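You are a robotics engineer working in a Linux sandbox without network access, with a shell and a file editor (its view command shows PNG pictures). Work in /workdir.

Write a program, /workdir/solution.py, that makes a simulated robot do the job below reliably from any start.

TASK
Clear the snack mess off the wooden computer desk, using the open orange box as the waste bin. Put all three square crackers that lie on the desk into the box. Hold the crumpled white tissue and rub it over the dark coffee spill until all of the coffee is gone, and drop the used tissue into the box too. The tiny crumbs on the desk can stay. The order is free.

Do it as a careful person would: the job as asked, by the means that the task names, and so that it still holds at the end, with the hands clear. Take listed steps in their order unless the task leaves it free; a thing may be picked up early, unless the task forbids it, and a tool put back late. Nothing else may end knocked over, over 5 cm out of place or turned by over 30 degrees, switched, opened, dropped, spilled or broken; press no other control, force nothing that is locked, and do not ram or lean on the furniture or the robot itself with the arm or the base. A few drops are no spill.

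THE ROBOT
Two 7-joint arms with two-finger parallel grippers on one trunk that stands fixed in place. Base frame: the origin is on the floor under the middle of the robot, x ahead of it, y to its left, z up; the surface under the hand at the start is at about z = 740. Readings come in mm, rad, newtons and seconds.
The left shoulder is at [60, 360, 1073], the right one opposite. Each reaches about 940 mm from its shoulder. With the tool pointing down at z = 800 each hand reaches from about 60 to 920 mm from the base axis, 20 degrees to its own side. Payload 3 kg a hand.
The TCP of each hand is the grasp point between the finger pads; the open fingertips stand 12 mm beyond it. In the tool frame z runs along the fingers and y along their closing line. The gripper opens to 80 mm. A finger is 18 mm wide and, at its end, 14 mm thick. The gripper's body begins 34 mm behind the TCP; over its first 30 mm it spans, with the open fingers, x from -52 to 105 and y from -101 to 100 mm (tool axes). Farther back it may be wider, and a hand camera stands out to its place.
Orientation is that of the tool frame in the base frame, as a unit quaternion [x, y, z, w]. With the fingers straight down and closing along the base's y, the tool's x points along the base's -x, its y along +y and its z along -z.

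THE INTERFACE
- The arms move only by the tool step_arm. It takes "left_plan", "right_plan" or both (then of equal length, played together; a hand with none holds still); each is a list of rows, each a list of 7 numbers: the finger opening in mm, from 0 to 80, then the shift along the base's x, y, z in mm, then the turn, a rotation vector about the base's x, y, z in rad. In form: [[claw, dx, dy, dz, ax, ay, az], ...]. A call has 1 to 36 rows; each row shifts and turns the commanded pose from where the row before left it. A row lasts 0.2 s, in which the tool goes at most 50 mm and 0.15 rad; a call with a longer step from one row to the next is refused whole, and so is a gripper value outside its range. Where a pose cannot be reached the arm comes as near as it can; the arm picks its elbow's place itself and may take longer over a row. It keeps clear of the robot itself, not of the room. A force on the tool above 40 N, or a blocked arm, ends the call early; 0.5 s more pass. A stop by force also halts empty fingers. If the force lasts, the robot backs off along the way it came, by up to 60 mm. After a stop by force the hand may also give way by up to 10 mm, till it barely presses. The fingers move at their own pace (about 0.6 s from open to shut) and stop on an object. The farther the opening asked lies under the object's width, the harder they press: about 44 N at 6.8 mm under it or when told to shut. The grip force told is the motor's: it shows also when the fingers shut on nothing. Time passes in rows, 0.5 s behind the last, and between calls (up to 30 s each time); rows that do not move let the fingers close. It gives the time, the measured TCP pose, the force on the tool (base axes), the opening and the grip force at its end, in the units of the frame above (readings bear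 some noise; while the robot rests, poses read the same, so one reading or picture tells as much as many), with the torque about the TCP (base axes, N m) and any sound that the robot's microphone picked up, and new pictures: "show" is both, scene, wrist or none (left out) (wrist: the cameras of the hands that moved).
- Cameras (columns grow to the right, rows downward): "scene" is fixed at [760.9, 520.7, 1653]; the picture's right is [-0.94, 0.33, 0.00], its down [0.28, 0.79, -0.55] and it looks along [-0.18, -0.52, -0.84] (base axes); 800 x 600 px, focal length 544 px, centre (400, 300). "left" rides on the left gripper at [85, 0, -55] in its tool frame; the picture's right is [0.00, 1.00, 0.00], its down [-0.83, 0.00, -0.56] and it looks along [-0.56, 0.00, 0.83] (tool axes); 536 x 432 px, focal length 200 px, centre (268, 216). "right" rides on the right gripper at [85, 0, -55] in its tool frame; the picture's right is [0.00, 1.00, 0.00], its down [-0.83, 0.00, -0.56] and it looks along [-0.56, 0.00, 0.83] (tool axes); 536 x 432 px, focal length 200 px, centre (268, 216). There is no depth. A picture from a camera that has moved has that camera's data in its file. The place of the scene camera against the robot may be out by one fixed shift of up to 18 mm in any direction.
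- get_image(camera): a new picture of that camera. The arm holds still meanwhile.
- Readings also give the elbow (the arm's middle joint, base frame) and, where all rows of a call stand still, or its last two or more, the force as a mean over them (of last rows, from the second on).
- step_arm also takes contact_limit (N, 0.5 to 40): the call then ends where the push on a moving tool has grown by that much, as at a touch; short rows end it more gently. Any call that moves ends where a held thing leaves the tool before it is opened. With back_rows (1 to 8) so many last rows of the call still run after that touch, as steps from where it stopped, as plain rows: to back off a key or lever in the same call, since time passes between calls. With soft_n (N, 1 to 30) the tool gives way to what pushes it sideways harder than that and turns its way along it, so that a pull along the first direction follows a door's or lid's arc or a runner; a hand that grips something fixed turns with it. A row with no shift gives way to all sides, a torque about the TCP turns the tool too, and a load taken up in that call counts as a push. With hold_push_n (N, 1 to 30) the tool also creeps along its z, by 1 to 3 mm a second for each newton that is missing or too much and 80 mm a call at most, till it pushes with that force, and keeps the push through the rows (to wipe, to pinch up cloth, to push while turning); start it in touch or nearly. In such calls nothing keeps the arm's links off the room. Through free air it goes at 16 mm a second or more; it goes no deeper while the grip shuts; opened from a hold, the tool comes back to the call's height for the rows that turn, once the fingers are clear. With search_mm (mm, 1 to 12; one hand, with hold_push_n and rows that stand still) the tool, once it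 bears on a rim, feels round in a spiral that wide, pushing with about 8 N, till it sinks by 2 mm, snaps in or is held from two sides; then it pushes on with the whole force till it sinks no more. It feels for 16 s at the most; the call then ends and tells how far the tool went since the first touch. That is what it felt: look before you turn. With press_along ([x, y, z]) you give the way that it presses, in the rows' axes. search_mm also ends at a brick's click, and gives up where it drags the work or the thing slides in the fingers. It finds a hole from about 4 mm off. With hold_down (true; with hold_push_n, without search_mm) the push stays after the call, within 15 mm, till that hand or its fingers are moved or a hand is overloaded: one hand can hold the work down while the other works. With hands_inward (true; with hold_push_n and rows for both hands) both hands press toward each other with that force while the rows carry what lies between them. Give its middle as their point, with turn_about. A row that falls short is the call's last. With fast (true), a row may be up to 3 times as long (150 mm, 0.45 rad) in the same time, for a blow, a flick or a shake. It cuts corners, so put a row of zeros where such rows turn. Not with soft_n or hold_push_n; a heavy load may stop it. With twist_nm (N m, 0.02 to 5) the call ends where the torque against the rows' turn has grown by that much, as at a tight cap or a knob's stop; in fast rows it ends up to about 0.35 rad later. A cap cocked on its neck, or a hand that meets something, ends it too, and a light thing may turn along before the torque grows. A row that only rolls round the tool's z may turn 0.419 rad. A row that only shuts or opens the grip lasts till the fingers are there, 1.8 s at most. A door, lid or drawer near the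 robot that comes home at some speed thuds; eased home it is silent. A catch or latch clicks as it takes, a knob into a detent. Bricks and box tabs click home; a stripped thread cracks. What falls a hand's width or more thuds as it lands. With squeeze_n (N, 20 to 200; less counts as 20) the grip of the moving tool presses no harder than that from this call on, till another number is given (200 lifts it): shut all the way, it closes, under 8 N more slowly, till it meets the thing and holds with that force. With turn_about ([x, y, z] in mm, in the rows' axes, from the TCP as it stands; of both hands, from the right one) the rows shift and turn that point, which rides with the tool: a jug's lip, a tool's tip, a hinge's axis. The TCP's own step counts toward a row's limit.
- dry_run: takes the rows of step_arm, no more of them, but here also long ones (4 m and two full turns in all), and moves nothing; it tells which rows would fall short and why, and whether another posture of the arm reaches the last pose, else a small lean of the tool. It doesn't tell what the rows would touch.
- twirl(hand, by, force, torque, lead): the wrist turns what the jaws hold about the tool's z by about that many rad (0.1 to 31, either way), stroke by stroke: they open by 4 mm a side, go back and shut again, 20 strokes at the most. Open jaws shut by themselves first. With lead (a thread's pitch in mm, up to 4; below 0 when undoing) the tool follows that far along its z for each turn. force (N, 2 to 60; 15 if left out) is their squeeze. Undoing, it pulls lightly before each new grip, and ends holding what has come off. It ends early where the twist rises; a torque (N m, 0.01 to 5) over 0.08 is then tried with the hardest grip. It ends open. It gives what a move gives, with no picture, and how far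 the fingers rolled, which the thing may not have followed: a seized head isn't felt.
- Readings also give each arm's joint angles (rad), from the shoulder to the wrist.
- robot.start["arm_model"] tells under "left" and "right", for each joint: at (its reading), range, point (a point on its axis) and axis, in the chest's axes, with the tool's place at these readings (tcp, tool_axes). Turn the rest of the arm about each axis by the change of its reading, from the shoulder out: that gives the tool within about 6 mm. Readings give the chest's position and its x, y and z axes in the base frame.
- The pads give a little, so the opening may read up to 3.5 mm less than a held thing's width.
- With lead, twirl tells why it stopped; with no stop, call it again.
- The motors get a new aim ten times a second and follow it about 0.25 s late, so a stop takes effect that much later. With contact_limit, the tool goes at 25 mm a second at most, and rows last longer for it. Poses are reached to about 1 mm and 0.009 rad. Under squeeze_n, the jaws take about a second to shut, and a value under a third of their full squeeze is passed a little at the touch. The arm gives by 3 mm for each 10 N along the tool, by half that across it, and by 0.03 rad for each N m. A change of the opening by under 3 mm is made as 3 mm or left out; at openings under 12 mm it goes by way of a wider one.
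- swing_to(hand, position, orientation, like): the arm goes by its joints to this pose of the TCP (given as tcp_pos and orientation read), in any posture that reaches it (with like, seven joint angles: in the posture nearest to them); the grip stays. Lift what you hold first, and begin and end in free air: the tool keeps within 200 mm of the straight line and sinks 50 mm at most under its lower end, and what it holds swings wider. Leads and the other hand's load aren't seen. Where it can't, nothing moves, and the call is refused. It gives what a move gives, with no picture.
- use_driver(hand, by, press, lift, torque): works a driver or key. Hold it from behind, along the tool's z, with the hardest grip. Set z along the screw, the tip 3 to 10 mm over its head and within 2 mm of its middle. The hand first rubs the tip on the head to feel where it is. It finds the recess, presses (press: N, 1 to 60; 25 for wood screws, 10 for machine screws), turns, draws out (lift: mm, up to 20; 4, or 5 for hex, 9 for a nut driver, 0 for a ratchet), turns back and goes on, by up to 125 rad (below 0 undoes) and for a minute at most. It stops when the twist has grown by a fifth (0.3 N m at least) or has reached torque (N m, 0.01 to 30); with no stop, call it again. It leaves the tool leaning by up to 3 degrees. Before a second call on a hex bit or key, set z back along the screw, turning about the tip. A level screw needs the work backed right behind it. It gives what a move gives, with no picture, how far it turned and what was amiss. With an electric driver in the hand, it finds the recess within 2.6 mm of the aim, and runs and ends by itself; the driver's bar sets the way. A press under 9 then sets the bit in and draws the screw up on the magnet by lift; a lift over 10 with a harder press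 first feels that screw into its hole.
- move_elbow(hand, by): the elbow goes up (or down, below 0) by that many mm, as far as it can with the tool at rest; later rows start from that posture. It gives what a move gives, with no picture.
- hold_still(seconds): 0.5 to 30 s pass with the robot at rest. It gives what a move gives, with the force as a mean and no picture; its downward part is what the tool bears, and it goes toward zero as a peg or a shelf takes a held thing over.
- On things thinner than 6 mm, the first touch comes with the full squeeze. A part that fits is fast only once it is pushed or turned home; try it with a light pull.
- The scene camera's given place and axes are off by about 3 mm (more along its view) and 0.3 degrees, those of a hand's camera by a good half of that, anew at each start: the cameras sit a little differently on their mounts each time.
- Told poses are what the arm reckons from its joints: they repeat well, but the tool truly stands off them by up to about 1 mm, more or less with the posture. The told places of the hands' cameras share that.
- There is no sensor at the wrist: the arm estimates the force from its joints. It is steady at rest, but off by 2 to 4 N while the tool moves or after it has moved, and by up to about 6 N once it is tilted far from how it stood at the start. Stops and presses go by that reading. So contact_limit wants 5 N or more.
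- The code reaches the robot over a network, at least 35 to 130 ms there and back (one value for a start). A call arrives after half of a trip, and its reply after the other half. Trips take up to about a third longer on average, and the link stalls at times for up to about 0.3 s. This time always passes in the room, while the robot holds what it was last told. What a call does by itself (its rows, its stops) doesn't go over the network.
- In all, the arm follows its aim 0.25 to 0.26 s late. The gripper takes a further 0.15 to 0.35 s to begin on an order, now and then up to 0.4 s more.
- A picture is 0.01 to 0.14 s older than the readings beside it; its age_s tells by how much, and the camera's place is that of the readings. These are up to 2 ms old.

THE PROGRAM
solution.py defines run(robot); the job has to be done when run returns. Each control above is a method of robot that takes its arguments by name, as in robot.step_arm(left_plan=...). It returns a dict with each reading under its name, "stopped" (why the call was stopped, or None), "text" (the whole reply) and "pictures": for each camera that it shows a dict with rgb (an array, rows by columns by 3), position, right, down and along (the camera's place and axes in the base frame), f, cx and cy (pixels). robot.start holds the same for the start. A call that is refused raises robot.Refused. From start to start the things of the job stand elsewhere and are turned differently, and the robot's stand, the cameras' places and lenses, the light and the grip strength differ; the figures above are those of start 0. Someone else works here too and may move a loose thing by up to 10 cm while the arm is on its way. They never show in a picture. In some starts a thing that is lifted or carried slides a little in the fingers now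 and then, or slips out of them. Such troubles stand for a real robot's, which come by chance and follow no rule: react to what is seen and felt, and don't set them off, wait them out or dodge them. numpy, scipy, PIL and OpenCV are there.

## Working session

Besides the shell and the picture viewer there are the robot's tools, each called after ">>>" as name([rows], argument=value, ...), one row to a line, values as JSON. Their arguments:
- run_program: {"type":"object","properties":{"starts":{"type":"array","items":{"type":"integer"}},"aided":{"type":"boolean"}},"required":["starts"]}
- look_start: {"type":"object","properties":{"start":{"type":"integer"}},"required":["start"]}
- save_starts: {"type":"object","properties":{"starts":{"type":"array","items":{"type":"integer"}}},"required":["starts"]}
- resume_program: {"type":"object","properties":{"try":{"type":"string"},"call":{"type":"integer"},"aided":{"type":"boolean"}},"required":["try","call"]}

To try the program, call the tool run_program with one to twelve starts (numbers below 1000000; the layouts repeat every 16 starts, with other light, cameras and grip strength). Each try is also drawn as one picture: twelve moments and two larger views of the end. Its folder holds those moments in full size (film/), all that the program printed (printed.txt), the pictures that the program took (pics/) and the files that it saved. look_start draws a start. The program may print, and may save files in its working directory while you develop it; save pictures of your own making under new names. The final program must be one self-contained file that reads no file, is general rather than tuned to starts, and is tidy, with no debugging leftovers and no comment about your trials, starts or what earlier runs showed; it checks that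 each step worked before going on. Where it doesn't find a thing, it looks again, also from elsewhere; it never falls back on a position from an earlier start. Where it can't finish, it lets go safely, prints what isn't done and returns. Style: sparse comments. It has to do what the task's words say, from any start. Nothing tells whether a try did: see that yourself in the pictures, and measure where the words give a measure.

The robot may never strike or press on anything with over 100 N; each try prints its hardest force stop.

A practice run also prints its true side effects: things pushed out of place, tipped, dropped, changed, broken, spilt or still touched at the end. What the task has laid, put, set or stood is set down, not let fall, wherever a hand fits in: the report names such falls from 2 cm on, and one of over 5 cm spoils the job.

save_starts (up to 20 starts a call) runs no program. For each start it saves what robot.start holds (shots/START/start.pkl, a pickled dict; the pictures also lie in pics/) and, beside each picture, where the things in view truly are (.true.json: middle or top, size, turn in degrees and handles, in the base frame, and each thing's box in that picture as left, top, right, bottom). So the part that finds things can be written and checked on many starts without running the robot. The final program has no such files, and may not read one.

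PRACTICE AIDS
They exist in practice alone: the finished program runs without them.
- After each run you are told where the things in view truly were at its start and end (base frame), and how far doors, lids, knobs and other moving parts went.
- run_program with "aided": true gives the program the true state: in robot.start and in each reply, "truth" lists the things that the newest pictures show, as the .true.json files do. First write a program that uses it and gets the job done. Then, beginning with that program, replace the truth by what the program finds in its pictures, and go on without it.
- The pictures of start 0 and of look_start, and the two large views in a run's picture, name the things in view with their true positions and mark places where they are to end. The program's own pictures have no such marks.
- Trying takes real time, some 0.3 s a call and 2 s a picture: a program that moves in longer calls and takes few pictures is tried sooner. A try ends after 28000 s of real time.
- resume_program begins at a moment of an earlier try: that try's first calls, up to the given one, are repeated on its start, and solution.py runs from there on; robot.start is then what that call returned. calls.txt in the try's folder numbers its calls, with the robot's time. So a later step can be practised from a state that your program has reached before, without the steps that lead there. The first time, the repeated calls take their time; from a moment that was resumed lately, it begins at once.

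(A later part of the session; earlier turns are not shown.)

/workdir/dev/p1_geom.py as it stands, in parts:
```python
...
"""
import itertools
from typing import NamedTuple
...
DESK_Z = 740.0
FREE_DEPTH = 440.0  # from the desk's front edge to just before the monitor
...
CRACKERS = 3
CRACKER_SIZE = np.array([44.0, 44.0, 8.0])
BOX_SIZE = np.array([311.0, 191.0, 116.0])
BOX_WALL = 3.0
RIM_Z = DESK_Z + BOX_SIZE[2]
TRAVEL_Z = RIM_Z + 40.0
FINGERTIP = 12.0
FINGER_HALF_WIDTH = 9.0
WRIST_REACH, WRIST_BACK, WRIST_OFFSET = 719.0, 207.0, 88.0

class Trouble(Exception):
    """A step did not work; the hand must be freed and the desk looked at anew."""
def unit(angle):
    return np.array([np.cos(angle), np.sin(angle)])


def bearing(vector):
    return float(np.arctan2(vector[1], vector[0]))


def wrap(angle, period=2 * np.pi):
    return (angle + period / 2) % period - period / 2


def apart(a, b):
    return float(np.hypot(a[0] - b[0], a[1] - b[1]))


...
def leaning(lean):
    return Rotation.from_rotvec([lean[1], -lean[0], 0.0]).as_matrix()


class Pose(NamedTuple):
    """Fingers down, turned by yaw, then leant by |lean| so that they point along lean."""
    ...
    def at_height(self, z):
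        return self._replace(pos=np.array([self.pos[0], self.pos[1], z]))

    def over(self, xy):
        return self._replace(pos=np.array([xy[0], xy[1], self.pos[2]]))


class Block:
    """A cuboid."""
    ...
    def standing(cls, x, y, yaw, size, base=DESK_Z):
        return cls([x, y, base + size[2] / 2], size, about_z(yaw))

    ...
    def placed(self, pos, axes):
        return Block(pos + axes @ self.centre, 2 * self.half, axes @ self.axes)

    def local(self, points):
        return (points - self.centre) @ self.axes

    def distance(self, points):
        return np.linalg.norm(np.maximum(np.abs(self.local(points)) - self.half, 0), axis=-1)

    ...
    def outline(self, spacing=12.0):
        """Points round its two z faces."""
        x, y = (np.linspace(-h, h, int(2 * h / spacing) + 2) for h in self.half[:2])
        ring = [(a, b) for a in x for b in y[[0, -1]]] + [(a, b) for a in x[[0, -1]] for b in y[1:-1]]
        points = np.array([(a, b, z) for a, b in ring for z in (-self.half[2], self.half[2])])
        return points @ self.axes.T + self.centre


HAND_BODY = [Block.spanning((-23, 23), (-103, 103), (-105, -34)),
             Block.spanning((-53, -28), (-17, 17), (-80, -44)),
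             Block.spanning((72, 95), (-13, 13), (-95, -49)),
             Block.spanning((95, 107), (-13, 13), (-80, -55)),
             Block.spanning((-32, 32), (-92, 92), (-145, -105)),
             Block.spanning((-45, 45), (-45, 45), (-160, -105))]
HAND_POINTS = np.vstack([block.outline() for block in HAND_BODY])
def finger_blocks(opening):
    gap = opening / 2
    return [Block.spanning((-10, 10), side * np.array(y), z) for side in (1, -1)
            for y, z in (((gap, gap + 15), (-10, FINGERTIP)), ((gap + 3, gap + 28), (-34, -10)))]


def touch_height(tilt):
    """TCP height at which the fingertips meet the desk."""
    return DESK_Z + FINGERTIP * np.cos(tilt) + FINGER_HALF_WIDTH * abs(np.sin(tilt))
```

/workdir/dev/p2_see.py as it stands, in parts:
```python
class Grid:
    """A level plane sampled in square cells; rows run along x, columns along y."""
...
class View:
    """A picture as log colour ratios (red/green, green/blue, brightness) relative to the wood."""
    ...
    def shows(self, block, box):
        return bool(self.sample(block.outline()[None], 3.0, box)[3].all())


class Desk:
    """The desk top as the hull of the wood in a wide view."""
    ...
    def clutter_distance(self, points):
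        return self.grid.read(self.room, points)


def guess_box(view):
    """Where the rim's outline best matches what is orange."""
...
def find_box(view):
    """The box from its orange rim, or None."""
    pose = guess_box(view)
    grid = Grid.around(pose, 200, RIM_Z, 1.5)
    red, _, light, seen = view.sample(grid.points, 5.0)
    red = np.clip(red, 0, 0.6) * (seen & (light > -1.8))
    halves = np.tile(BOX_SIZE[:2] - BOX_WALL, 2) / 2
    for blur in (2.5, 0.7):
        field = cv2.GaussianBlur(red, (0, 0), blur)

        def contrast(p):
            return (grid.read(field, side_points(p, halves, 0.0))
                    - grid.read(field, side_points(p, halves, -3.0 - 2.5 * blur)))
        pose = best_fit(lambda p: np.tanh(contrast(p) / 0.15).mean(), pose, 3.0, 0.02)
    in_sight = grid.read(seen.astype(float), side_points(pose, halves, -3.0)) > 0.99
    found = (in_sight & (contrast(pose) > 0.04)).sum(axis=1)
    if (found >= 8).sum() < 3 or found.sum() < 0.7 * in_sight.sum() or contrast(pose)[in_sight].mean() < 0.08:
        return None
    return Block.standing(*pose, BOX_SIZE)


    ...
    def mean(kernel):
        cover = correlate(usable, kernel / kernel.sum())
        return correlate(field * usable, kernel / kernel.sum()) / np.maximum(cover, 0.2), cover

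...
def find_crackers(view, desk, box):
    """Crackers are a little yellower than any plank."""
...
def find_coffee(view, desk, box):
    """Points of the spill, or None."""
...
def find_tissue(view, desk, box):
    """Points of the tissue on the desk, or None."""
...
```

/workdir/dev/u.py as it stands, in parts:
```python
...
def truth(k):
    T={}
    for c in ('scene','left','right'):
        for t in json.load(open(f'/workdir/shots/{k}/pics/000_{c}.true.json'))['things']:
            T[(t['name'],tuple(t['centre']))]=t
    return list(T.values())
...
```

```bash
cd /workdir; sed -i 's/red = np.clip(red, 0, 0.6) \* (seen/red = np.clip(red, -0.15, 0.6) * (seen/' dev/p2_see.py
cat > dev/p3_hand.py <<'E'
class Hand:
    def __init__(self, robot, name):
        self.robot, self.name = robot, name
        self.side = 1 if name == "left" else -1
        self.shoulder = np.add(robot.start["arm_model"][name]["point"][1], robot.start["chest position"])
        self.rest = Pose(np.array([520.0, 400.0 * self.side, 1020.0]))
        self.claw = 80.0
        self.held_width = None
        self.read(robot.start)

    def read(self, reply):
        pos = np.array(reply[self.name + "_tcp_pos"], float)
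        self.axes = Rotation.from_quat(reply[self.name + "_orientation"]).as_matrix()
        self.opening = reply[self.name + "_opening"]
        fingers = self.axes[:, 2]
        lean = np.arccos(np.clip(-fingers[2], -1, 1)) * unit(bearing(fingers))
        yaw = bearing(-(leaning(lean).T @ self.axes)[:, 0])
        # The last joint tells which way round the hand has turned.
        about = self.azimuth(pos) + self.side * reply[self.name + "_joint angles"][6]
        self.pose = Pose(pos, about + wrap(yaw - about), lean)

    def azimuth(self, pos):
        return bearing(pos[:2] - self.shoulder[:2])

    def yaws(self, pos, first, period):
        """All of first + k * period that the wrist can turn to at pos."""
        azimuth = self.azimuth(pos)
        count = int(2 * np.pi / period) + 1
        yaws = wrap(first, period) + period * np.arange(-count, count + 1)
        return [yaw for yaw in yaws if -3.45 < self.side * (yaw - azimuth) < 1.85]

    def wrist(self, pos, axes):
        """Place of the wrist joint with the arm stretched toward the tool."""
        fingers = axes[:, 2]
        flange = pos - WRIST_BACK * fingers
        out = flange - self.shoulder
        out -= (out @ fingers) * fingers
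        return flange - WRIST_OFFSET * out / np.linalg.norm(out)

    def slack(self, pose):
        return WRIST_REACH - np.linalg.norm(self.wrist(pose.pos, pose.axes) - self.shoulder)

    def within_reach(self, pose):
        """The pose, drawn toward the shoulder as far as needed."""
        while self.slack(pose) < 15:
            pose = pose.over(pose.pos[:2] - 5 * unit(self.azimuth(pose.pos)))
        return pose

    def view(self, picture=None):
        picture = picture or self.robot.get_image(camera=self.name)["pictures"][self.name]
        parts = HAND_BODY[:1] + finger_blocks(self.opening)
        return View(picture, [block.placed(self.pose.pos, self.axes) for block in parts])

    def play(self, steps, **options):
        """Run rows of (shift, turn); returns why they were cut short, or None."""
        rows = [[float(value) for value in (self.claw, *step)] for step in steps]
        for i in range(0, len(rows), 36):
            reply = self.robot.step_arm(**{self.name + "_plan": rows[i:i + 36]}, **options)
            self.read(reply)
            if self.held_width is not None and self.opening < 0.4 * self.held_width:
                self.held_width = None
                raise Trouble(f"the {self.name} hand lost what it held")
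            if reply["stopped"]:
                return reply["stopped"]
        return None

    def steps_to(self, goal, stride=45.0):
        start, shift = self.pose, goal.pos - self.pose.pos
        turn = abs(goal.yaw - start.yaw) + np.linalg.norm(goal.lean - start.lean)
        count = int(max(np.linalg.norm(shift) / stride, turn / 0.14)) + 1
        axes = [Pose(goal.pos, start.yaw + t * (goal.yaw - start.yaw),
                     start.lean + t * (goal.lean - start.lean)).axes for t in np.linspace(0, 1, count + 1)]
        return [(*(shift / count), *Rotation.from_matrix(b @ a.T).as_rotvec())
                for a, b in itertools.pairwise(axes)]

    def is_at(self, goal, within):
        turn = Rotation.from_matrix(goal.axes @ self.axes.T).magnitude()
        return np.linalg.norm(goal.pos - self.pose.pos) < within and turn < within / 100

    def move(self, goal, stride=45.0):
        for _ in range(2):
            stopped = self.play(self.steps_to(goal, stride))
            if self.is_at(goal, 5):
                return
            if stopped and "force" in stopped:
                break
        raise Trouble(f"the {self.name} hand did not get where it was sent ({stopped})")

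    def feel(self, goal, limit=6.0):
        """Move slowly and stop at a touch; returns the way that is left."""
        for _ in range(2):
            before = self.pose.pos
            self.play(self.steps_to(goal), contact_limit=limit)
            left = np.linalg.norm(goal.pos - self.pose.pos)
            if left < 8 or np.linalg.norm(self.pose.pos - before) < 2:
                break
            self.move(self.pose.at_height(self.pose.pos[2] + 1.5))
        return left

    def rise(self, z=TRAVEL_Z):
        if self.pose.pos[2] < z - 5:
            self.move(self.pose.at_height(z), 35.0)

    def travel(self, goal):
        """Go to a pose by way of the free air above the box's rim."""
        if self.is_at(goal, 3):
            return
        self.rise()
        self.move(goal.at_height(max(goal.pos[2], TRAVEL_Z)))
        if goal.pos[2] < TRAVEL_Z:
            self.move(goal)

    def grip(self, claw, **options):
        self.claw, self.held_width = claw, None
        self.play([np.zeros(6)] * 2, **options)


E
cat > dev/p4_job.py <<'E'
def shortfall(value, wanted, scale):
    return (np.maximum(wanted - value, 0) / scale) ** 2


def cheapest(options, extra_cost):
    """Of (cost, pose) options, the one that is cheapest with extra_cost(pose) added."""
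    best = (np.inf, None)
    for cost, pose in sorted(options, key=lambda option: option[0]):
        if cost >= best[0]:
            break
        cost += extra_cost(pose)
        if cost < best[0]:
            best = (cost, pose)
    return best


class Job:
    def __init__(self, robot):
        self.robot = robot
        self.left, self.right = Hand(robot, "left"), Hand(robot, "right")
        self.desk = self.box = self.coffee = self.tissue = None
        self.crackers = []
        self.binned = []

    # Looking

    def take_turn(self, hand):
        other = self.right if hand is self.left else self.left
        if other.side * other.pose.pos[1] < 330:
            other.travel(other.rest)

    def scene(self):
        return View(self.robot.get_image(camera="scene")["pictures"]["scene"])

    def look_at_box(self):
        """Measure the box from above; returns the view of it."""
        hand = self.right
        self.take_turn(hand)
        guess = (*self.box.centre[:2], self.box.yaw)
        for height in (135, 135, 220, 180):
            pos = np.array([*guess[:2], RIM_Z + height])
            yaw = min(hand.yaws(pos, guess[2] + np.pi / 2, np.pi), key=lambda a: abs(a - hand.pose.yaw))
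            hand.travel(hand.within_reach(Pose(pos, yaw)))
            view = hand.view()
            box = find_box(view)
            if box is not None:
                self.box = box
                return view
            guess = guess_box(view if height < 200 else self.scene())
        raise Trouble("the box was not found")

    def note_crackers(self, view):
        found = [cracker for cracker in find_crackers(view, self.desk, self.box)
                 if self.box.distance(cracker.centre) > 12]
        self.crackers = found + [old for old in self.crackers if not view.shows(old, self.box)
                                 and all(apart(old.centre, new.centre) > 35 for new in found)]

    def wide_views(self):
        """Views of the desk from one place after another."""
        for hand, x, y, z in ((self.left, 670, 220, 1020), (self.left, 740, 60, 1000),
                              (self.left, 740, 420, 1000), (self.right, 740, -200, 1040)):
            self.take_turn(hand)
            hand.travel(hand.within_reach(Pose(np.array([x, y, z], float))))
            yield hand.view()
        self.take_turn(self.left)
        self.take_turn(self.right)
        yield self.scene()

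    def survey(self):
        views = [hand.view(self.robot.start["pictures"][hand.name]) for hand in (self.left, self.right)]
        self.box = Block.standing(*guess_box(views[1]), BOX_SIZE)
        self.look_at_box()
        view = next(self.wide_views())
        self.desk = Desk([view] + views, self.box)
        self.coffee = find_coffee(view, self.desk, self.box)
        self.tissue = find_tissue(view, self.desk, self.box)
        self.note_crackers(view)

    # Planning

    def risk(self, hand, pose, opening=0.0):
        """Cost of the hand standing in a pose: infinite out of reach or in collision."""
        slack = hand.slack(pose)
        if slack < 5:
            return np.inf
        axes = pose.axes
        body = pose.pos + HAND_POINTS @ axes.T
        tips = pose.pos + finger_points(opening) @ axes.T
        box_gap = min(self.box.distance(body).min(), self.box.distance(tips).min(),
                      self.box.distance(hand.wrist(pose.pos, axes)) - 85)
        desk_gap = body[:, 2].min() - DESK_Z
        if box_gap < 5 or desk_gap < 6 or body[:, 0].max() > self.desk.front + FREE_DEPTH:
            return np.inf
        room = self.desk.clutter_distance(body[body[:, 2] < body[:, 2].min() + 70]).min()
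        return (shortfall(slack, 25, 10) + shortfall(box_gap, 22, 7) + shortfall(desk_gap, 16, 7)
                + shortfall(room, 30, 8))

    def plan_grasp(self, hand, cracker, steadiness=0.1):
        """The best way for a hand to take a cracker by its edges, with its cost."""
        others = [other for other in self.crackers if other is not cracker]
        now, options = hand.pose, []
        for face, skew, tilt, offset in itertools.product(
                hand.yaws(cracker.centre, cracker.yaw, np.pi / 2), np.radians([0, 6, -6, 12, -12, 18, -18]),
                np.radians(np.arange(-40, 41, 5)), (0, 6, -6, 11, -11)):
            if hand.side * (face + skew - hand.azimuth(cracker.centre)) < -3.55:
                continue
            pose = Pose(np.array([*(cracker.centre[:2] + offset * unit(face)), touch_height(tilt) + 1]),
                        face + skew, tilt * unit(face + skew))
            change = abs(pose.yaw - now.yaw) + np.linalg.norm(pose.lean - now.lean)
            options.append(((skew / 0.14) ** 2 + (tilt / 0.4) ** 2 + (offset / 8) ** 2 + steadiness * change, pose))

        def extra(pose):
            cost = self.risk(hand, pose, GRASP_OPENING)
            if np.isfinite(cost):
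                tips = pose.pos + finger_points(GRASP_OPENING) @ pose.axes.T
                cost += sum(shortfall(other.distance(tips).min(), 10, 3) for other in others)
                cost += 2 * shortfall(self.coffee_distance(tips[tips[:, 2] < DESK_Z + 10]), 6, 3)
            return cost
        return cheapest(options, extra)

    def coffee_distance(self, points):
        if self.coffee is None:
            return np.inf
        return np.linalg.norm(np.atleast_2d(points)[:, None, :2] - self.coffee[::3], axis=-1).min()

    def plan_relay(self, hand, carry, radius):
        """Where to set a thing down, in the pose carry, so that the right hand gets it easily."""
        spots = Grid((self.desk.front, self.desk.front + 330, -250, 300), carry.pos[2], 15).points.reshape(-1, 3)
        options = []
        for spot in spots[self.desk.margin(spots) > radius + 10]:
            cost = (shortfall(self.right.slack(Pose(spot)), 35, 15) + shortfall(self.box.distance(spot), 120, 18)
                    + shortfall(self.desk.margin(spot), radius + 40, 20) + apart(spot, carry.pos) / 400
                    + shortfall(self.coffee_distance(spot), 60, 10)
                    + sum(shortfall(apart(spot, other.centre), 90, 10) for other in self.crackers))
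            options.append((cost, carry.over(spot)))

        def extra(pose):
            on_the_way = [carry.over(xy) for xy in np.linspace(carry.pos, pose.pos, 7)[1:-1]]
            blocked = any(np.isinf(self.risk(hand, between, hand.opening)) for between in on_the_way)
            return np.inf if blocked else self.risk(hand, pose, GRASP_OPENING)
        return cheapest(options, extra)[1]

    def plan_entry(self, tilt=0.0, for_tissue=False):
        """Where the right hand lets go in the box; it only fits in lengthwise."""
        hand, box, options = self.right, self.box, []
        for yaw in hand.yaws(box.centre, box.yaw + np.pi / 2, np.pi):
            for along in (-36, 0, 36):
                xy = box.centre[:2] + along * unit(box.yaw) + HAND_OFF_CENTRE * unit(yaw)
                gaps = [np.abs(box.local(np.array([*xy, 0]))[:2] - other[:2]) for other in self.binned]
                under = [other[2] for other, gap in zip(self.binned, gaps) if gap[0] < 68 and gap[1] < 50]
                support = max(under, default=DESK_Z + BOX_WALL)
                if for_tissue:
                    z, cost = support + 35, abs(along) / 30
                else:
                    z, cost = support + FINGERTIP + 3 + 30 * abs(np.sin(tilt)), len(under) + (along == 0)
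                options.append((cost + abs(yaw - hand.pose.yaw) / 4, Pose(np.array([*xy, z]), yaw)))
        cost, pose = cheapest(options, lambda p: shortfall(hand.slack(p), 25, 8))
        if hand.slack(pose) < 2:
            raise Trouble("the box is out of reach")
        return pose

    # Handling

    def lower_into_box(self, **kind):
        """Bring what the right hand holds down into the box."""
        hand = self.right
        for _ in range(3):
            entry = self.plan_entry(**kind)
            hand.travel(entry.at_height(RIM_Z + 100))
            box = find_box(hand.view())
            if box is None:
                self.look_at_box()
            else:
                self.box = box
            entry = self.plan_entry(**kind)
            hand.move(entry.at_height(TRAVEL_Z))
            if hand.feel(entry) < 12:
                return
            hand.rise()
            self.look_at_box()
        raise Trouble("the hand did not get into the box")

    def pick_cracker(self, hand, cracker, grasp):
        """Take hold of a cracker, looking again on the way down."""
        self.take_turn(hand)
        hand.claw = GRASP_OPENING
        hand.travel(grasp.at_height(TRAVEL_Z))
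        for z in (DESK_Z + 65, DESK_Z + 28):
            self.note_crackers(hand.view())
            seen = min(self.crackers, key=lambda other: apart(other.centre, cracker.centre), default=None)
            if seen is None or apart(seen.centre, cracker.centre) > 25:
                raise Trouble("the cracker is not where it was")
            cracker = seen
            grasp = self.plan_grasp(hand, cracker, steadiness=10)[1]
            if grasp is None:
                raise Trouble("the cracker cannot be reached")
            if not hand.is_at(grasp.at_height(hand.pose.pos[2]), 15):
                hand.travel(grasp.at_height(TRAVEL_Z))
            hand.move(grasp.at_height(z), 30.0)
        hand.feel(grasp.at_height(grasp.pos[2] - 4))
        if hand.pose.pos[2] > grasp.pos[2] + 3.5:
            raise Trouble("a finger came down on something")
        hand.move(grasp.at_height(hand.pose.pos[2] + 1.2))
        hand.grip(0.0, squeeze_n=20)
        if not 36 < hand.opening < 60:
            raise Trouble("the fingers missed the cracker")
        hand.held_width = hand.opening
        self.crackers.remove(cracker)
        return cracker, grasp

    def move_cracker(self):
        """Bring the easiest cracker one step on: into the box, or to where the right hand gets it."""
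        plans = []
        for cracker, hand in itertools.product(self.crackers, (self.right, self.left)):
            cost, grasp = self.plan_grasp(hand, cracker)
            plans.append((cost + (3 if hand is self.left else 0), hand, cracker, grasp))
        cost, hand, cracker, grasp = min(plans, key=lambda plan: plan[0])
        if grasp is None:
            raise Trouble("no cracker can be reached")
        cracker, grasp = self.pick_cracker(hand, cracker, grasp)
        tilt = np.linalg.norm(grasp.lean)
        if hand is self.right and tilt < 0.4:
            self.lower_into_box(tilt=tilt)
            top = hand.pose.pos[2] - FINGERTIP - 3 - 30 * np.sin(tilt) + CRACKER_SIZE[2]
            self.binned.append(np.array([*self.box.local(hand.pose.pos)[:2], top]))
            hand.grip(hand.opening + 12)
        else:
            carry = hand.pose.at_height(hand.pose.pos[2] + 14)
            goal = self.plan_relay(hand, carry, 32)
            if goal is None:
                raise Trouble("no free place to set the cracker down")
            hand.move(carry, 20.0)
            hand.move(goal, 30.0)
            hand.feel(goal.at_height(grasp.pos[2]))
            hand.grip(GRASP_OPENING)
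            xy = cracker.centre[:2] + hand.pose.pos[:2] - grasp.pos[:2]
            self.crackers.append(Block.standing(*xy, cracker.yaw, CRACKER_SIZE))
        hand.rise()
        if hand is self.left:
            self.note_crackers(hand.view())

    def clear_crackers(self):
        for _ in range(14):
            if len(self.binned) >= CRACKERS:
                return
            try:
                if not self.crackers:
                    for view in self.wide_views():
                        self.note_crackers(view)
                        if self.crackers:
                            break
                    else:
                        return
                self.move_cracker()
            except Trouble as trouble:
                self.recover(trouble)

    def recover(self, trouble):
        print("again:", trouble)
        for hand in (self.left, self.right):
            if hand.held_width is None:
                hand.grip(max(hand.opening, GRASP_OPENING))
            hand.rise()

    def plan_pinch(self, hand, tissue, across):
        centre = tissue.mean(axis=0)
        long_side = bearing(np.linalg.svd(tissue - centre, full_matrices=False)[2][0])
        best_yaw, options = long_side + (0 if across else np.pi / 2), []
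        for yaw, tilt in itertools.product(hand.yaws(centre, best_yaw, np.pi / 8), np.radians(np.arange(-30, 31, 10))):
            cost = (wrap(yaw - best_yaw, np.pi) / 0.6) ** 2 + (tilt / 0.25) ** 2 + abs(yaw - hand.pose.yaw) / 4
            options.append((cost, Pose(np.array([*centre, touch_height(tilt) + 1]), yaw, tilt * unit(yaw))))
        return cheapest(options, lambda pose: self.risk(hand, pose, PINCH_OPENING))[1]

    def pinch_tissue(self, hand, across=True):
        self.take_turn(hand)
        hand.claw = PINCH_OPENING
        for _ in range(2):
            pinch = self.plan_pinch(hand, self.tissue, across)
            hand.travel(pinch.at_height(TRAVEL_Z + 30))
            self.tissue = find_tissue(hand.view(), self.desk, self.box)
            if apart(self.tissue.mean(axis=0), pinch.pos) < 15:
                break
        hand.move(pinch.at_height(DESK_Z + 45))
        hand.view()
        hand.feel(pinch.at_height(pinch.pos[2] - 6))
        hand.play([np.zeros(6)] * 3, hold_push_n=4, press_along=[0, 0, -1])
        hand.grip(0.0, hold_push_n=4, press_along=[0, 0, -1], squeeze_n=200)
        hand.held_width = hand.opening
        hand.rise()
        hand.view()

    def rub(self, area, turn):
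        hand = self.left
        low, high = area
        corners = [np.array([x, y]) for x in (low[0], high[0]) for y in (low[1], high[1])]
        centre = (low + high) / 2
        options = [((tilt / 0.2) ** 2 + abs(yaw - hand.pose.yaw) / 2,
                    Pose(np.array([*centre, touch_height(tilt) + 1]), yaw, tilt * unit(hand.azimuth(centre))))
                   for yaw in hand.yaws(centre, hand.pose.yaw, np.pi / 6) for tilt in (0, 0.1, 0.2, 0.3, 0.4)]
        pose = cheapest(options, lambda p: max(self.risk(hand, p.over(corner)) for corner in corners))[1]
        lane_axis = turn % 2
        lanes = np.linspace(low[lane_axis], high[lane_axis], int((high - low)[lane_axis] / 12) + 2)
        path = []
        for i, lane in enumerate(lanes):
            for end in (low, high)[::1 - 2 * (i % 2)]:
                path.append(np.where(np.arange(2) == lane_axis, lane, end))
        self.take_turn(hand)
        hand.travel(pose.at_height(DESK_Z + 35))
        hand.feel(pose.at_height(pose.pos[2] - 6))
        steps = []
        for a, b in itertools.pairwise([hand.pose.pos[:2]] + path):
            count = int(apart(a, b) / 16) + 1
            steps += [(*((b - a) / count), 0, 0, 0, 0)] * count
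        hand.play(steps, hold_push_n=6, press_along=[0, 0, -1])
        hand.rise()

    def look_at_spill(self, centre):
        hand = self.right
        self.take_turn(hand)
        out = hand.azimuth(centre)
        hand.travel(hand.within_reach(Pose(np.array([*centre, TRAVEL_Z]), out, 0.2 * unit(out))))
        self.scene()
        return hand.view()

    def wipe(self):
        self.pinch_tissue(self.left)
        view = self.look_at_spill(self.coffee.mean(axis=0))
        centre = self.coffee.mean(axis=0)
        self.coffee = find_coffee(view, self.desk, self.box)
        for turn in range(3):
            margin = 12 + 4 * turn
            self.rub((self.coffee.min(axis=0) - margin, self.coffee.max(axis=0) + margin), turn)
            self.look_at_spill(centre)
        self.coffee = None
        hand = self.left
        self.take_turn(hand)
        carry = Pose(np.array([*centre, DESK_Z + 16]), hand.pose.yaw)
        goal = self.plan_relay(hand, carry, 70)
        hand.travel(goal.at_height(DESK_Z + 20))
        hand.grip(80.0)
        hand.rise(TRAVEL_Z + 30)
        self.tissue = find_tissue(hand.view(), self.desk, self.box)
        self.pinch_tissue(self.right, across=False)
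        self.lower_into_box(for_tissue=True)
        self.right.grip(80.0)
        self.right.rise()
        self.look_at_box()
        self.look_at_spill(centre)


def run(robot):
    job = Job(robot)
    job.survey()
    job.clear_crackers()
    job.look_at_box()
    job.wipe()
    job.take_turn(job.left)
E
python3 - <<'E'
s=open('/workdir/dev/p1_geom.py').read()
s=s.replace("WRIST_REACH,","GRASP_OPENING, PINCH_OPENING = 66.0, 60.0\nHAND_OFF_CENTRE = 27.0  # the camera makes the hand wider on one side\nWRIST_REACH,",1)
s=s.replace('''def touch_height''','''@functools.lru_cache
def finger_points(opening):
    return np.vstack([block.outline() for block in finger_blocks(opening)])


def touch_height''').replace("import itertools","import functools\nimport itertools")
open('/workdir/dev/p1_geom.py','w').write(s)
E
cat > dev/p9_log.py <<'E'


_run = run


def run(robot):
    import time, sys
    np.set_printoptions(precision=1, suppress=True, linewidth=200)
    log = open("log.txt", "w")
    state = {"n": 0}

    class Proxy:
        start, Refused = robot.start, robot.Refused

        def __getattr__(self, name):
            def call(**k):
                r = getattr(robot, name)(**k)
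                state["n"] += 1
                f, who = sys._getframe(1), []
                while f and f.f_code.co_name != "run":
                    who.append(f.f_code.co_name); f = f.f_back
                who = "<".join(w for w in who if w not in ("play",))[:70]
                if name == "step_arm":
                    h = "left" if "left_plan" in k else "right"
                    print(state["n"], f"t{r['clock']}", h[0].upper(), r[h + "_tcp_pos"], "o", r[h + "_opening"], r[h + "_grip_force"],
                          "f", r[h + "_contact_force"], "q", np.round(r[h + "_joint angles"], 2).tolist(), who, ("STOP " + r["stopped"][:150]) if r["stopped"] else "",
                          *[l for l in r["text"].split("\n") if "sound" in l or "heard" in l], file=log, flush=True)
                else:
                    print(state["n"], name, k.get("camera"), who, file=log, flush=True)
                    if r.get("truth"):
                        print("    TRUTH", [(t["name"][:4], t["centre"], t.get("yaw")) for t in r["truth"] if t["name"] in ("cracker", "shoe box", "crumpled tissue")], file=log, flush=True)
                return r
            return call

    def spy(name, show):
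        f = globals()[name]

        def g(*a, **k):
            r = f(*a, **k)
            print("   ", name, None if r is None else show(r), file=log, flush=True)
            return r
        globals()[name] = g
    blk = lambda b: (*b.centre[:2].round(1).tolist(), round(float(np.degrees(b.yaw))))
    spy("find_box", blk)
    spy("find_crackers", lambda r: [blk(b) for b in r])
    spy("find_tissue", lambda r: (r.mean(0), len(r) * 9))
    spy("find_coffee", lambda r: (r.min(0), r.max(0)))
    for extra in ("find_binned", "find_film", "tissue_in_box"):
        if extra in globals():
            spy(extra, lambda r: [blk(b) for b in r] if isinstance(r, list) else (len(r), r.min(0), r.max(0)) if isinstance(r, np.ndarray) and len(r) else r)
    t0 = time.time()
    try:
        _run(Proxy())
    finally:
        print("real", round(time.time() - t0))
E
cat > dev/build.sh <<'E'
cd /workdir; cat dev/p1_geom.py dev/p2_see.py dev/p3_hand.py dev/p4_job.py $1 > solution.py
E
sh dev/build.sh dev/p9_log.py
cat > dev/t_plan.py <<'E'
import sys,time,types;sys.path.insert(0,'dev')
from u import *
exec(open('solution.py').read())
np.set_printoptions(precision=0,suppress=True,linewidth=200)
for k in range(16):
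    s=start(k);T=truth(k);J=Job(types.SimpleNamespace(start=s))
    b=[t for t in T if 'box' in t['name']][0];J.box=Block.standing(*b['centre'][:2],np.radians(b['yaw']),BOX_SIZE)
    V=[h.view(s['pictures'][h.name]) for h in(J.left,J.right)];J.desk=Desk(V,J.box);J.coffee=find_coffee(V[0],J.desk,J.box)
    J.crackers=[Block.standing(*t['centre'][:2],np.radians(t['yaw']),CRACKER_SIZE) for t in T if t['name']=='cracker']
    t0=time.time();o=f'{k} '
    for c in J.crackers:
        P=[(J.plan_grasp(h,c),h) for h in(J.right,J.left)];(cost,g),h=min(P,key=lambda p:p[0][0]+3*(p[1] is J.left))
        if g is None:o+=' NONE';continue
        o+=f"| {h.name[0]} c{cost:.1f} yaw{np.degrees(g.yaw):.0f} sk{np.degrees(wrap(g.yaw-c.yaw,np.pi/2)):.0f} t{np.degrees(g.lean@unit(g.yaw)):.0f} o{apart(g.pos,c.centre):.0f} sl{h.slack(g):.0f} "
    e=J.plan_entry();print(o,'| entry',e.pos,round(np.degrees(e.yaw)),round(J.right.slack(e)),'%.1fs'%(time.time()-t0))
E
python3 dev/t_plan.py
```

```text
0 | r c0.1 yaw-39 sk0 t0 o0 sl24 | l c0.3 yaw-51 sk0 t10 o0 sl28 | l c0.5 yaw8 sk0 t10 o0 sl20  | entry [ 710. -240.  758.] -85 135 0.3s
1 | l c2.2 yaw-107 sk6 t20 o6 sl75 | l c1.4 yaw-47 sk0 t25 o0 sl25 | l c3.2 yaw-190 sk0 t-35 o0 sl18  | entry [ 746. -193.  758.] -89 91 0.5s
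2 | r c0.1 yaw-39 sk0 t0 o0 sl115 | l c0.4 yaw-7 sk0 t10 o0 sl21 | r c0.2 yaw5 sk0 t10 o0 sl27  | entry [ 786. -267.  758.] 83 66 0.2s
3 | r c0.1 yaw34 sk0 t0 o0 sl144 | l c1.7 yaw-55 sk-6 t15 o6 sl37 | l c1.1 yaw4 sk0 t20 o0 sl19  | entry [ 785. -247.  758.] 177 64 0.3s
4 | r c0.3 yaw-61 sk0 t5 o0 sl160 | r c0.1 yaw41 sk0 t0 o0 sl111 | r c4.0 yaw69 sk0 t-15 o6 sl18  | entry [ 719. -277.  758.] -90 133 0.3s
5 | r c0.2 yaw16 sk0 t10 o0 sl29 | r c0.1 yaw44 sk0 t0 o0 sl52 | l c1.0 yaw-66 sk0 t20 o0 sl41  | entry [ 719. -123.  758.] 90 97 0.3s
6 | l c0.8 yaw-13 sk-0 t20 o0 sl27 | l c0.2 yaw-73 sk0 t5 o0 sl30 | r c0.1 yaw38 sk0 t0 o0 sl43  | entry [ 719. -123.  758.] 90 97 0.3s
7 | r c3.5 yaw100 sk6 t-5 o11 sl77 | r c0.9 yaw-26 sk0 t15 o0 sl47 | l c0.3 yaw-36 sk0 t10 o0 sl34  | entry [ 702. -167.  758.] 86 127 0.5s
8 | r c0.1 yaw3 sk0 t5 o0 sl36 | l c1.5 yaw-98 sk6 t15 o0 sl20 | l c0.9 yaw14 sk-0 t20 o0 sl21  | entry [ 719. -123.  758.] 90 97 0.3s
9 | r c1.8 yaw-48 sk-6 t15 o6 sl100 | l c0.9 yaw-85 sk0 t10 o6 sl58 | l c0.0 yaw-22 sk0 t0 o0 sl25  | entry [ 719. -123.  758.] 90 97 0.5s
10 | l c5.4 yaw-167 sk-6 t-40 o6 sl16 | r c0.0 yaw9 sk0 t0 o0 sl112 | l c1.1 yaw-8 sk0 t20 o0 sl19  | entry [ 719. -227.  758.] -90 125 0.3s
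11 | r c0.0 yaw21 sk0 t0 o0 sl97 | l c6.5 yaw-168 sk-12 t-40 o0 sl17 | l c2.5 yaw65 sk-6 t25 o0 sl18  | entry [ 711. -250.  758.] -77 137 0.4s
12 | l c1.2 yaw3 sk0 t25 o0 sl26 | r c0.0 yaw-16 sk0 t0 o0 sl160 | r c0.0 yaw-17 sk0 t0 o0 sl105  | entry [ 740. -328.  758.] -83 117 0.2s
13 | r c0.4 yaw105 sk0 t-10 o0 sl83 | r c0.8 yaw41 sk-0 t15 o0 sl22 | l c1.3 yaw25 sk0 t25 o0 sl24  | entry [ 719. -173.  758.] 90 112 0.3s
14 | r c0.0 yaw-11 sk0 t0 o0 sl51 | r c0.3 yaw-54 sk0 t10 o0 sl149 | l c0.4 yaw18 sk0 t10 o0 sl21  | entry [ 826. -239.  758.] 7 23 0.3s
15 | l c8.5 yaw-43 sk6 t30 o11 sl7 | l c2.5 yaw-85 sk6 t25 o6 sl24 | l c2.1 yaw-27 sk0 t25 o6 sl20  | entry [ 829. -258.  758.] 2 23 0.5s
```

>>> run_program(starts=[0,15,10,7], aided=true)

```text
start 0: the program crashed; ended at 258 s after 141 calls; force stops 0; side effects: none; picture: runs/007_start0/film.png
truly, at the start (base frame, mm): cracker middle [724.0, 36.0, 744.0], turned 141.0 degrees; shoe box middle [744.0, -210.0, 798.0], turned 5.0 degrees; cracker middle [810.0, 91.0, 744.0], turned -141.0 degrees; cracker middle [861.0, 253.0, 744.0], turned 98.0 degrees; crumpled tissue middle [716.0, 382.0, 745.0], its own corners [[599.0, 351.0, 742.0], [775.0, 278.0, 741.0], [835.0, 414.0, 740.0], [656.0, 486.0, 747.0]], 98% lying open; white laptop lid middle [745.0, -440.0, 754.0], turned to -0.0 degrees (shut 0.0, open 110.0); white laptop middle [750.0, -440.0, 745.0], turned 180.0 degrees
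truly, at the end (base frame, mm): cracker middle [709.0, -239.0, 748.0], turned 95.0 degrees; shoe box middle [744.0, -210.0, 798.0], turned 5.0 degrees; cracker middle [709.0, -189.0, 748.0], turned -85.0 degrees; cracker middle [780.0, -182.0, 748.0], turned -175.0 degrees; crumpled tissue middle [683.0, 78.0, 753.0], its own corners [[609.0, 6.0, 753.0], [730.0, 22.0, 752.0], [773.0, 121.0, 747.0], [648.0, 141.0, 792.0]], 48% lying open; white laptop lid middle [745.0, -440.0, 754.0], turned to -0.0 degrees (shut 0.0, open 110.0); white laptop middle [750.0, -440.0, 745.0], turned 180.0 degrees
truly, parts that move: white laptop lid turns from 0 (shut) to 110 (open) degrees: -0 at the start, -0 to -0 on the way, -0 at the end; monitor power key slides from 0 (shut) to 2 (open) mm: -0 at the start, -0 to -0 on the way, -0 at the end; black laptop lid turns from 0 (shut) to 110 (open) degrees: 94 at the start, 94 to 94 on the way, 94 at the end; black laptop power key slides from 0 (shut) to 2 (open) mm: -0 at the start, -0 to -0 on the way, -0 at the end
real 848
Traceback (most recent call last):
  File "solution.py", line 919, in run
    _run(Proxy())
    ~~~~^^^^^^^^^
  File "solution.py", line 865, in run
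    job.wipe()
    ~~~~~~~~^^
  File "solution.py", line 852, in wipe
    self.pinch_tissue(self.right, across=False)
    ~~~~~~~~~~~~~~~~~^^^^^^^^^^^^^^^^^^^^^^^^^^
  File "solution.py", line 788, in pinch_tissue
    hand.travel(pinch.at_height(TRAVEL_Z + 30))
                ^^^^^^^^^^^^^^^
AttributeError: 'NoneType' object has no attribute 'at_height'

start 15: the program crashed; ended at 14 s after 10 calls; force stops 0; side effects: none; picture: runs/007_start15/film.png
truly, at the start (base frame, mm): cracker middle [865.0, 20.0, 744.0], turned 41.0 degrees; shoe box middle [801.0, -223.0, 798.0], turned 92.0 degrees; cracker middle [778.0, -21.0, 744.0], turned 179.0 degrees; cracker middle [880.0, 134.0, 744.0], turned 63.0 degrees; crumpled tissue middle [716.0, 282.0, 745.0], its own corners [[599.0, 251.0, 742.0], [775.0, 178.0, 741.0], [835.0, 314.0, 740.0], [656.0, 386.0, 747.0]], 98% lying open
truly, at the end (base frame, mm): cracker middle [865.0, 20.0, 744.0], turned 41.0 degrees; shoe box middle [801.0, -223.0, 798.0], turned 92.0 degrees; cracker middle [778.0, -21.0, 744.0], turned 179.0 degrees; cracker middle [880.0, 134.0, 744.0], turned 63.0 degrees; crumpled tissue middle [716.0, 282.0, 745.0], its own corners [[599.0, 251.0, 742.0], [775.0, 178.0, 741.0], [835.0, 314.0, 740.0], [656.0, 386.0, 747.0]], 98% lying open; monitor middle [1059.0, 138.0, 943.0], turned -88.0 degrees; black vape middle [934.0, 322.0, 784.0], turned -10.0 degrees; tied charging lead middle [1086.0, -100.0, 751.0], turned 86.0 degrees; white laptop lid middle [745.0, -540.0, 754.0], turned to -0.0 degrees (shut 0.0, open 110.0); white laptop middle [750.0, -540.0, 745.0], turned 180.0 degrees; monitor cord middle [1177.0, -86.0, 767.0]; black laptop middle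 [928.0, 548.0, 748.0], turned -74.0 degrees
truly, parts that move: white laptop lid turns from 0 (shut) to 110 (open) degrees: -0 at the start, -0 to -0 on the way, -0 at the end; monitor power key slides from 0 (shut) to 2 (open) mm: -0 at the start, -0 to -0 on the way, -0 at the end
again: the cracker is not where it was
real 28
Traceback (most recent call last):
  File "solution.py", line 763, in clear_crackers
    self.move_cracker()
    ~~~~~~~~~~~~~~~~~^^
  File "solution.py", line 729, in move_cracker
    cracker, grasp = self.pick_cracker(hand, cracker, grasp)
                     ~~~~~~~~~~~~~~~~~^^^^^^^^^^^^^^^^^^^^^^
  File "solution.py", line 701, in pick_cracker
    raise Trouble("the cracker is not where it was")
<run_path>.Trouble: the cracker is not where it was

During handling of the above exception, another exception occurred:

Traceback (most recent call last):
  File "solution.py", line 919, in run
    _run(Proxy())
    ~~~~^^^^^^^^^
  File "solution.py", line 863, in run
    job.clear_crackers()
    ~~~~~~~~~~~~~~~~~~^^
  File "solution.py", line 765, in clear_crackers
    self.recover(trouble)
    ~~~~~~~~~~~~^^^^^^^^^
  File "solution.py", line 771, in recover
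    hand.grip(max(hand.opening, GRASP_OPENING))
    ~~~~~~~~~^^^^^^^^^^^^^^^^^^^^^^^^^^^^^^^^^^
  File "solution.py", line 507, in grip
    self.play([np.zeros(6)] * 2, **options)
    ~~~~~~~~~^^^^^^^^^^^^^^^^^^^^^^^^^^^^^^
  File "solution.py", line 450, in play
    reply = self.robot.step_arm(**{self.name + "_plan": rows[i:i + 36]}, **options)
  File "solution.py", line 883, in call
    r = getattr(robot, name)(**k)
Refused: 80.1 is not a number from 0 to 80

start 10: the program crashed; ended at 412 s after 266 calls; force stops 1, the hardest at 40 N; side effects: cracker broken; tissue is still touched; picture: runs/007_start10/film.png
truly, at the start (base frame, mm): cracker middle [860.0, 38.0, 744.0], turned 109.0 degrees; shoe box middle [755.0, -200.0, 798.0], turned 0.0 degrees; cracker middle [622.0, 31.0, 744.0], turned -171.0 degrees; cracker middle [874.0, 169.0, 744.0], turned -98.0 degrees; crumpled tissue middle [716.0, 332.0, 745.0], its own corners [[599.0, 301.0, 742.0], [775.0, 228.0, 741.0], [835.0, 364.0, 740.0], [656.0, 436.0, 747.0]], 98% lying open
truly, at the end (base frame, mm): shoe box middle [755.0, -200.0, 798.0], turned 0.0 degrees; cracker middle [5050.0, 5750.0, -59996.0], turned -98.0 degrees; crumpled tissue middle [751.0, -220.0, 1013.0], its own corners [[696.0, -232.0, 1026.0], [805.0, -271.0, 962.0], [771.0, -159.0, 991.0], [712.0, -172.0, 1039.0]], 35% lying open; monitor power key middle [1042.0, -83.0, 806.0], slid to -0.0 (shut 0.0, open 2.0); white laptop lid middle [745.0, -490.0, 754.0], turned to -0.0 degrees (shut 0.0, open 110.0); small grey cup middle [1095.0, -200.0, 765.0], turned 0.0 degrees
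truly, parts that move: monitor power key slides from 0 (shut) to 2 (open) mm: -0 at the start, -0 to -0 on the way, -0 at the end; white laptop lid turns from 0 (shut) to 110 (open) degrees: -0 at the start, -0 to -0 on the way, -0 at the end; black laptop power key slides from 0 (shut) to 2 (open) mm: -0 at the start, -0 to -0 on the way, -0 at the end; black laptop lid turns from 0 (shut) to 110 (open) degrees: 94 at the start, 94 to 94 on the way, 94 at the end
again: the fingers missed the cracker
again: the cracker is not where it was
again: the cracker is not where it was
again: the cracker is not where it was
again: the cracker is not where it was
again: the left hand lost what it held
again: the fingers missed the cracker
again: the fingers missed the cracker
again: the fingers missed the cracker
again: the fingers missed the cracker
real 1189
Traceback (most recent call last):
  File "solution.py", line 919, in run
    _run(Proxy())
    ~~~~^^^^^^^^^
  File "solution.py", line 865, in run
    job.wipe()
    ~~~~~~~~^^
  File "solution.py", line 853, in wipe
    self.lower_into_box(for_tissue=True)
    ~~~~~~~~~~~~~~~~~~~^^^^^^^^^^^^^^^^^
  File "solution.py", line 681, in lower_into_box
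    self.look_at_box()
    ~~~~~~~~~~~~~~~~^^
  File "solution.py", line 559, in look_at_box
    raise Trouble("the box was not found")
<run_path>.Trouble: the box was not found

start 7: the program ran to its end; ended at 351 s after 222 calls; force stops 0; side effects: none; picture: runs/007_start7/film.png
truly, at the start (base frame, mm): cracker middle [660.0, 16.0, 744.0], turned 4.0 degrees; shoe box middle [736.0, -196.0, 798.0], turned -4.0 degrees; cracker middle [738.0, 18.0, 744.0], turned 64.0 degrees; cracker middle [837.0, 206.0, 744.0], turned -126.0 degrees; crumpled tissue middle [716.0, 332.0, 745.0], its own corners [[599.0, 301.0, 742.0], [775.0, 228.0, 741.0], [835.0, 364.0, 740.0], [656.0, 436.0, 747.0]], 98% lying open
truly, at the end (base frame, mm): cracker middle [704.0, -162.0, 748.0], turned -4.0 degrees; shoe box middle [736.0, -196.0, 798.0], turned -4.0 degrees; cracker middle [775.0, -176.0, 748.0], turned 176.0 degrees; cracker middle [856.0, 230.0, 744.0], turned -141.0 degrees; crumpled tissue middle [738.0, -154.0, 762.0], its own corners [[821.0, -138.0, 746.0], [750.0, -109.0, 768.0], [694.0, -180.0, 757.0], [734.0, -218.0, 792.0]], 31% lying open; white laptop lid middle [745.0, -490.0, 754.0], turned to -0.0 degrees (shut 0.0, open 110.0); white laptop middle [750.0, -490.0, 745.0], turned 180.0 degrees
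truly, parts that move: white laptop lid turns from 0 (shut) to 110 (open) degrees: -0 at the start, -0 to -0 on the way, -0 at the end; monitor power key slides from 0 (shut) to 2 (open) mm: -0 at the start, -0 to -0 on the way, -0 at the end; black laptop lid turns from 0 (shut) to 110 (open) degrees: 94 at the start, 94 to 94 on the way, 94 at the end; black laptop power key slides from 0 (shut) to 2 (open) mm: -0 at the start, -0 to -0 on the way, -0 at the end
again: the cracker is not where it was
again: the cracker is not where it was
again: the cracker is not where it was
again: the cracker is not where it was
again: the cracker is not where it was
again: the cracker is not where it was
again: the cracker is not where it was
again: the cracker is not where it was
again: the cracker is not where it was
again: the cracker is not where it was
again: the cracker is not where it was
again: the cracker is not where it was
real 1072
```

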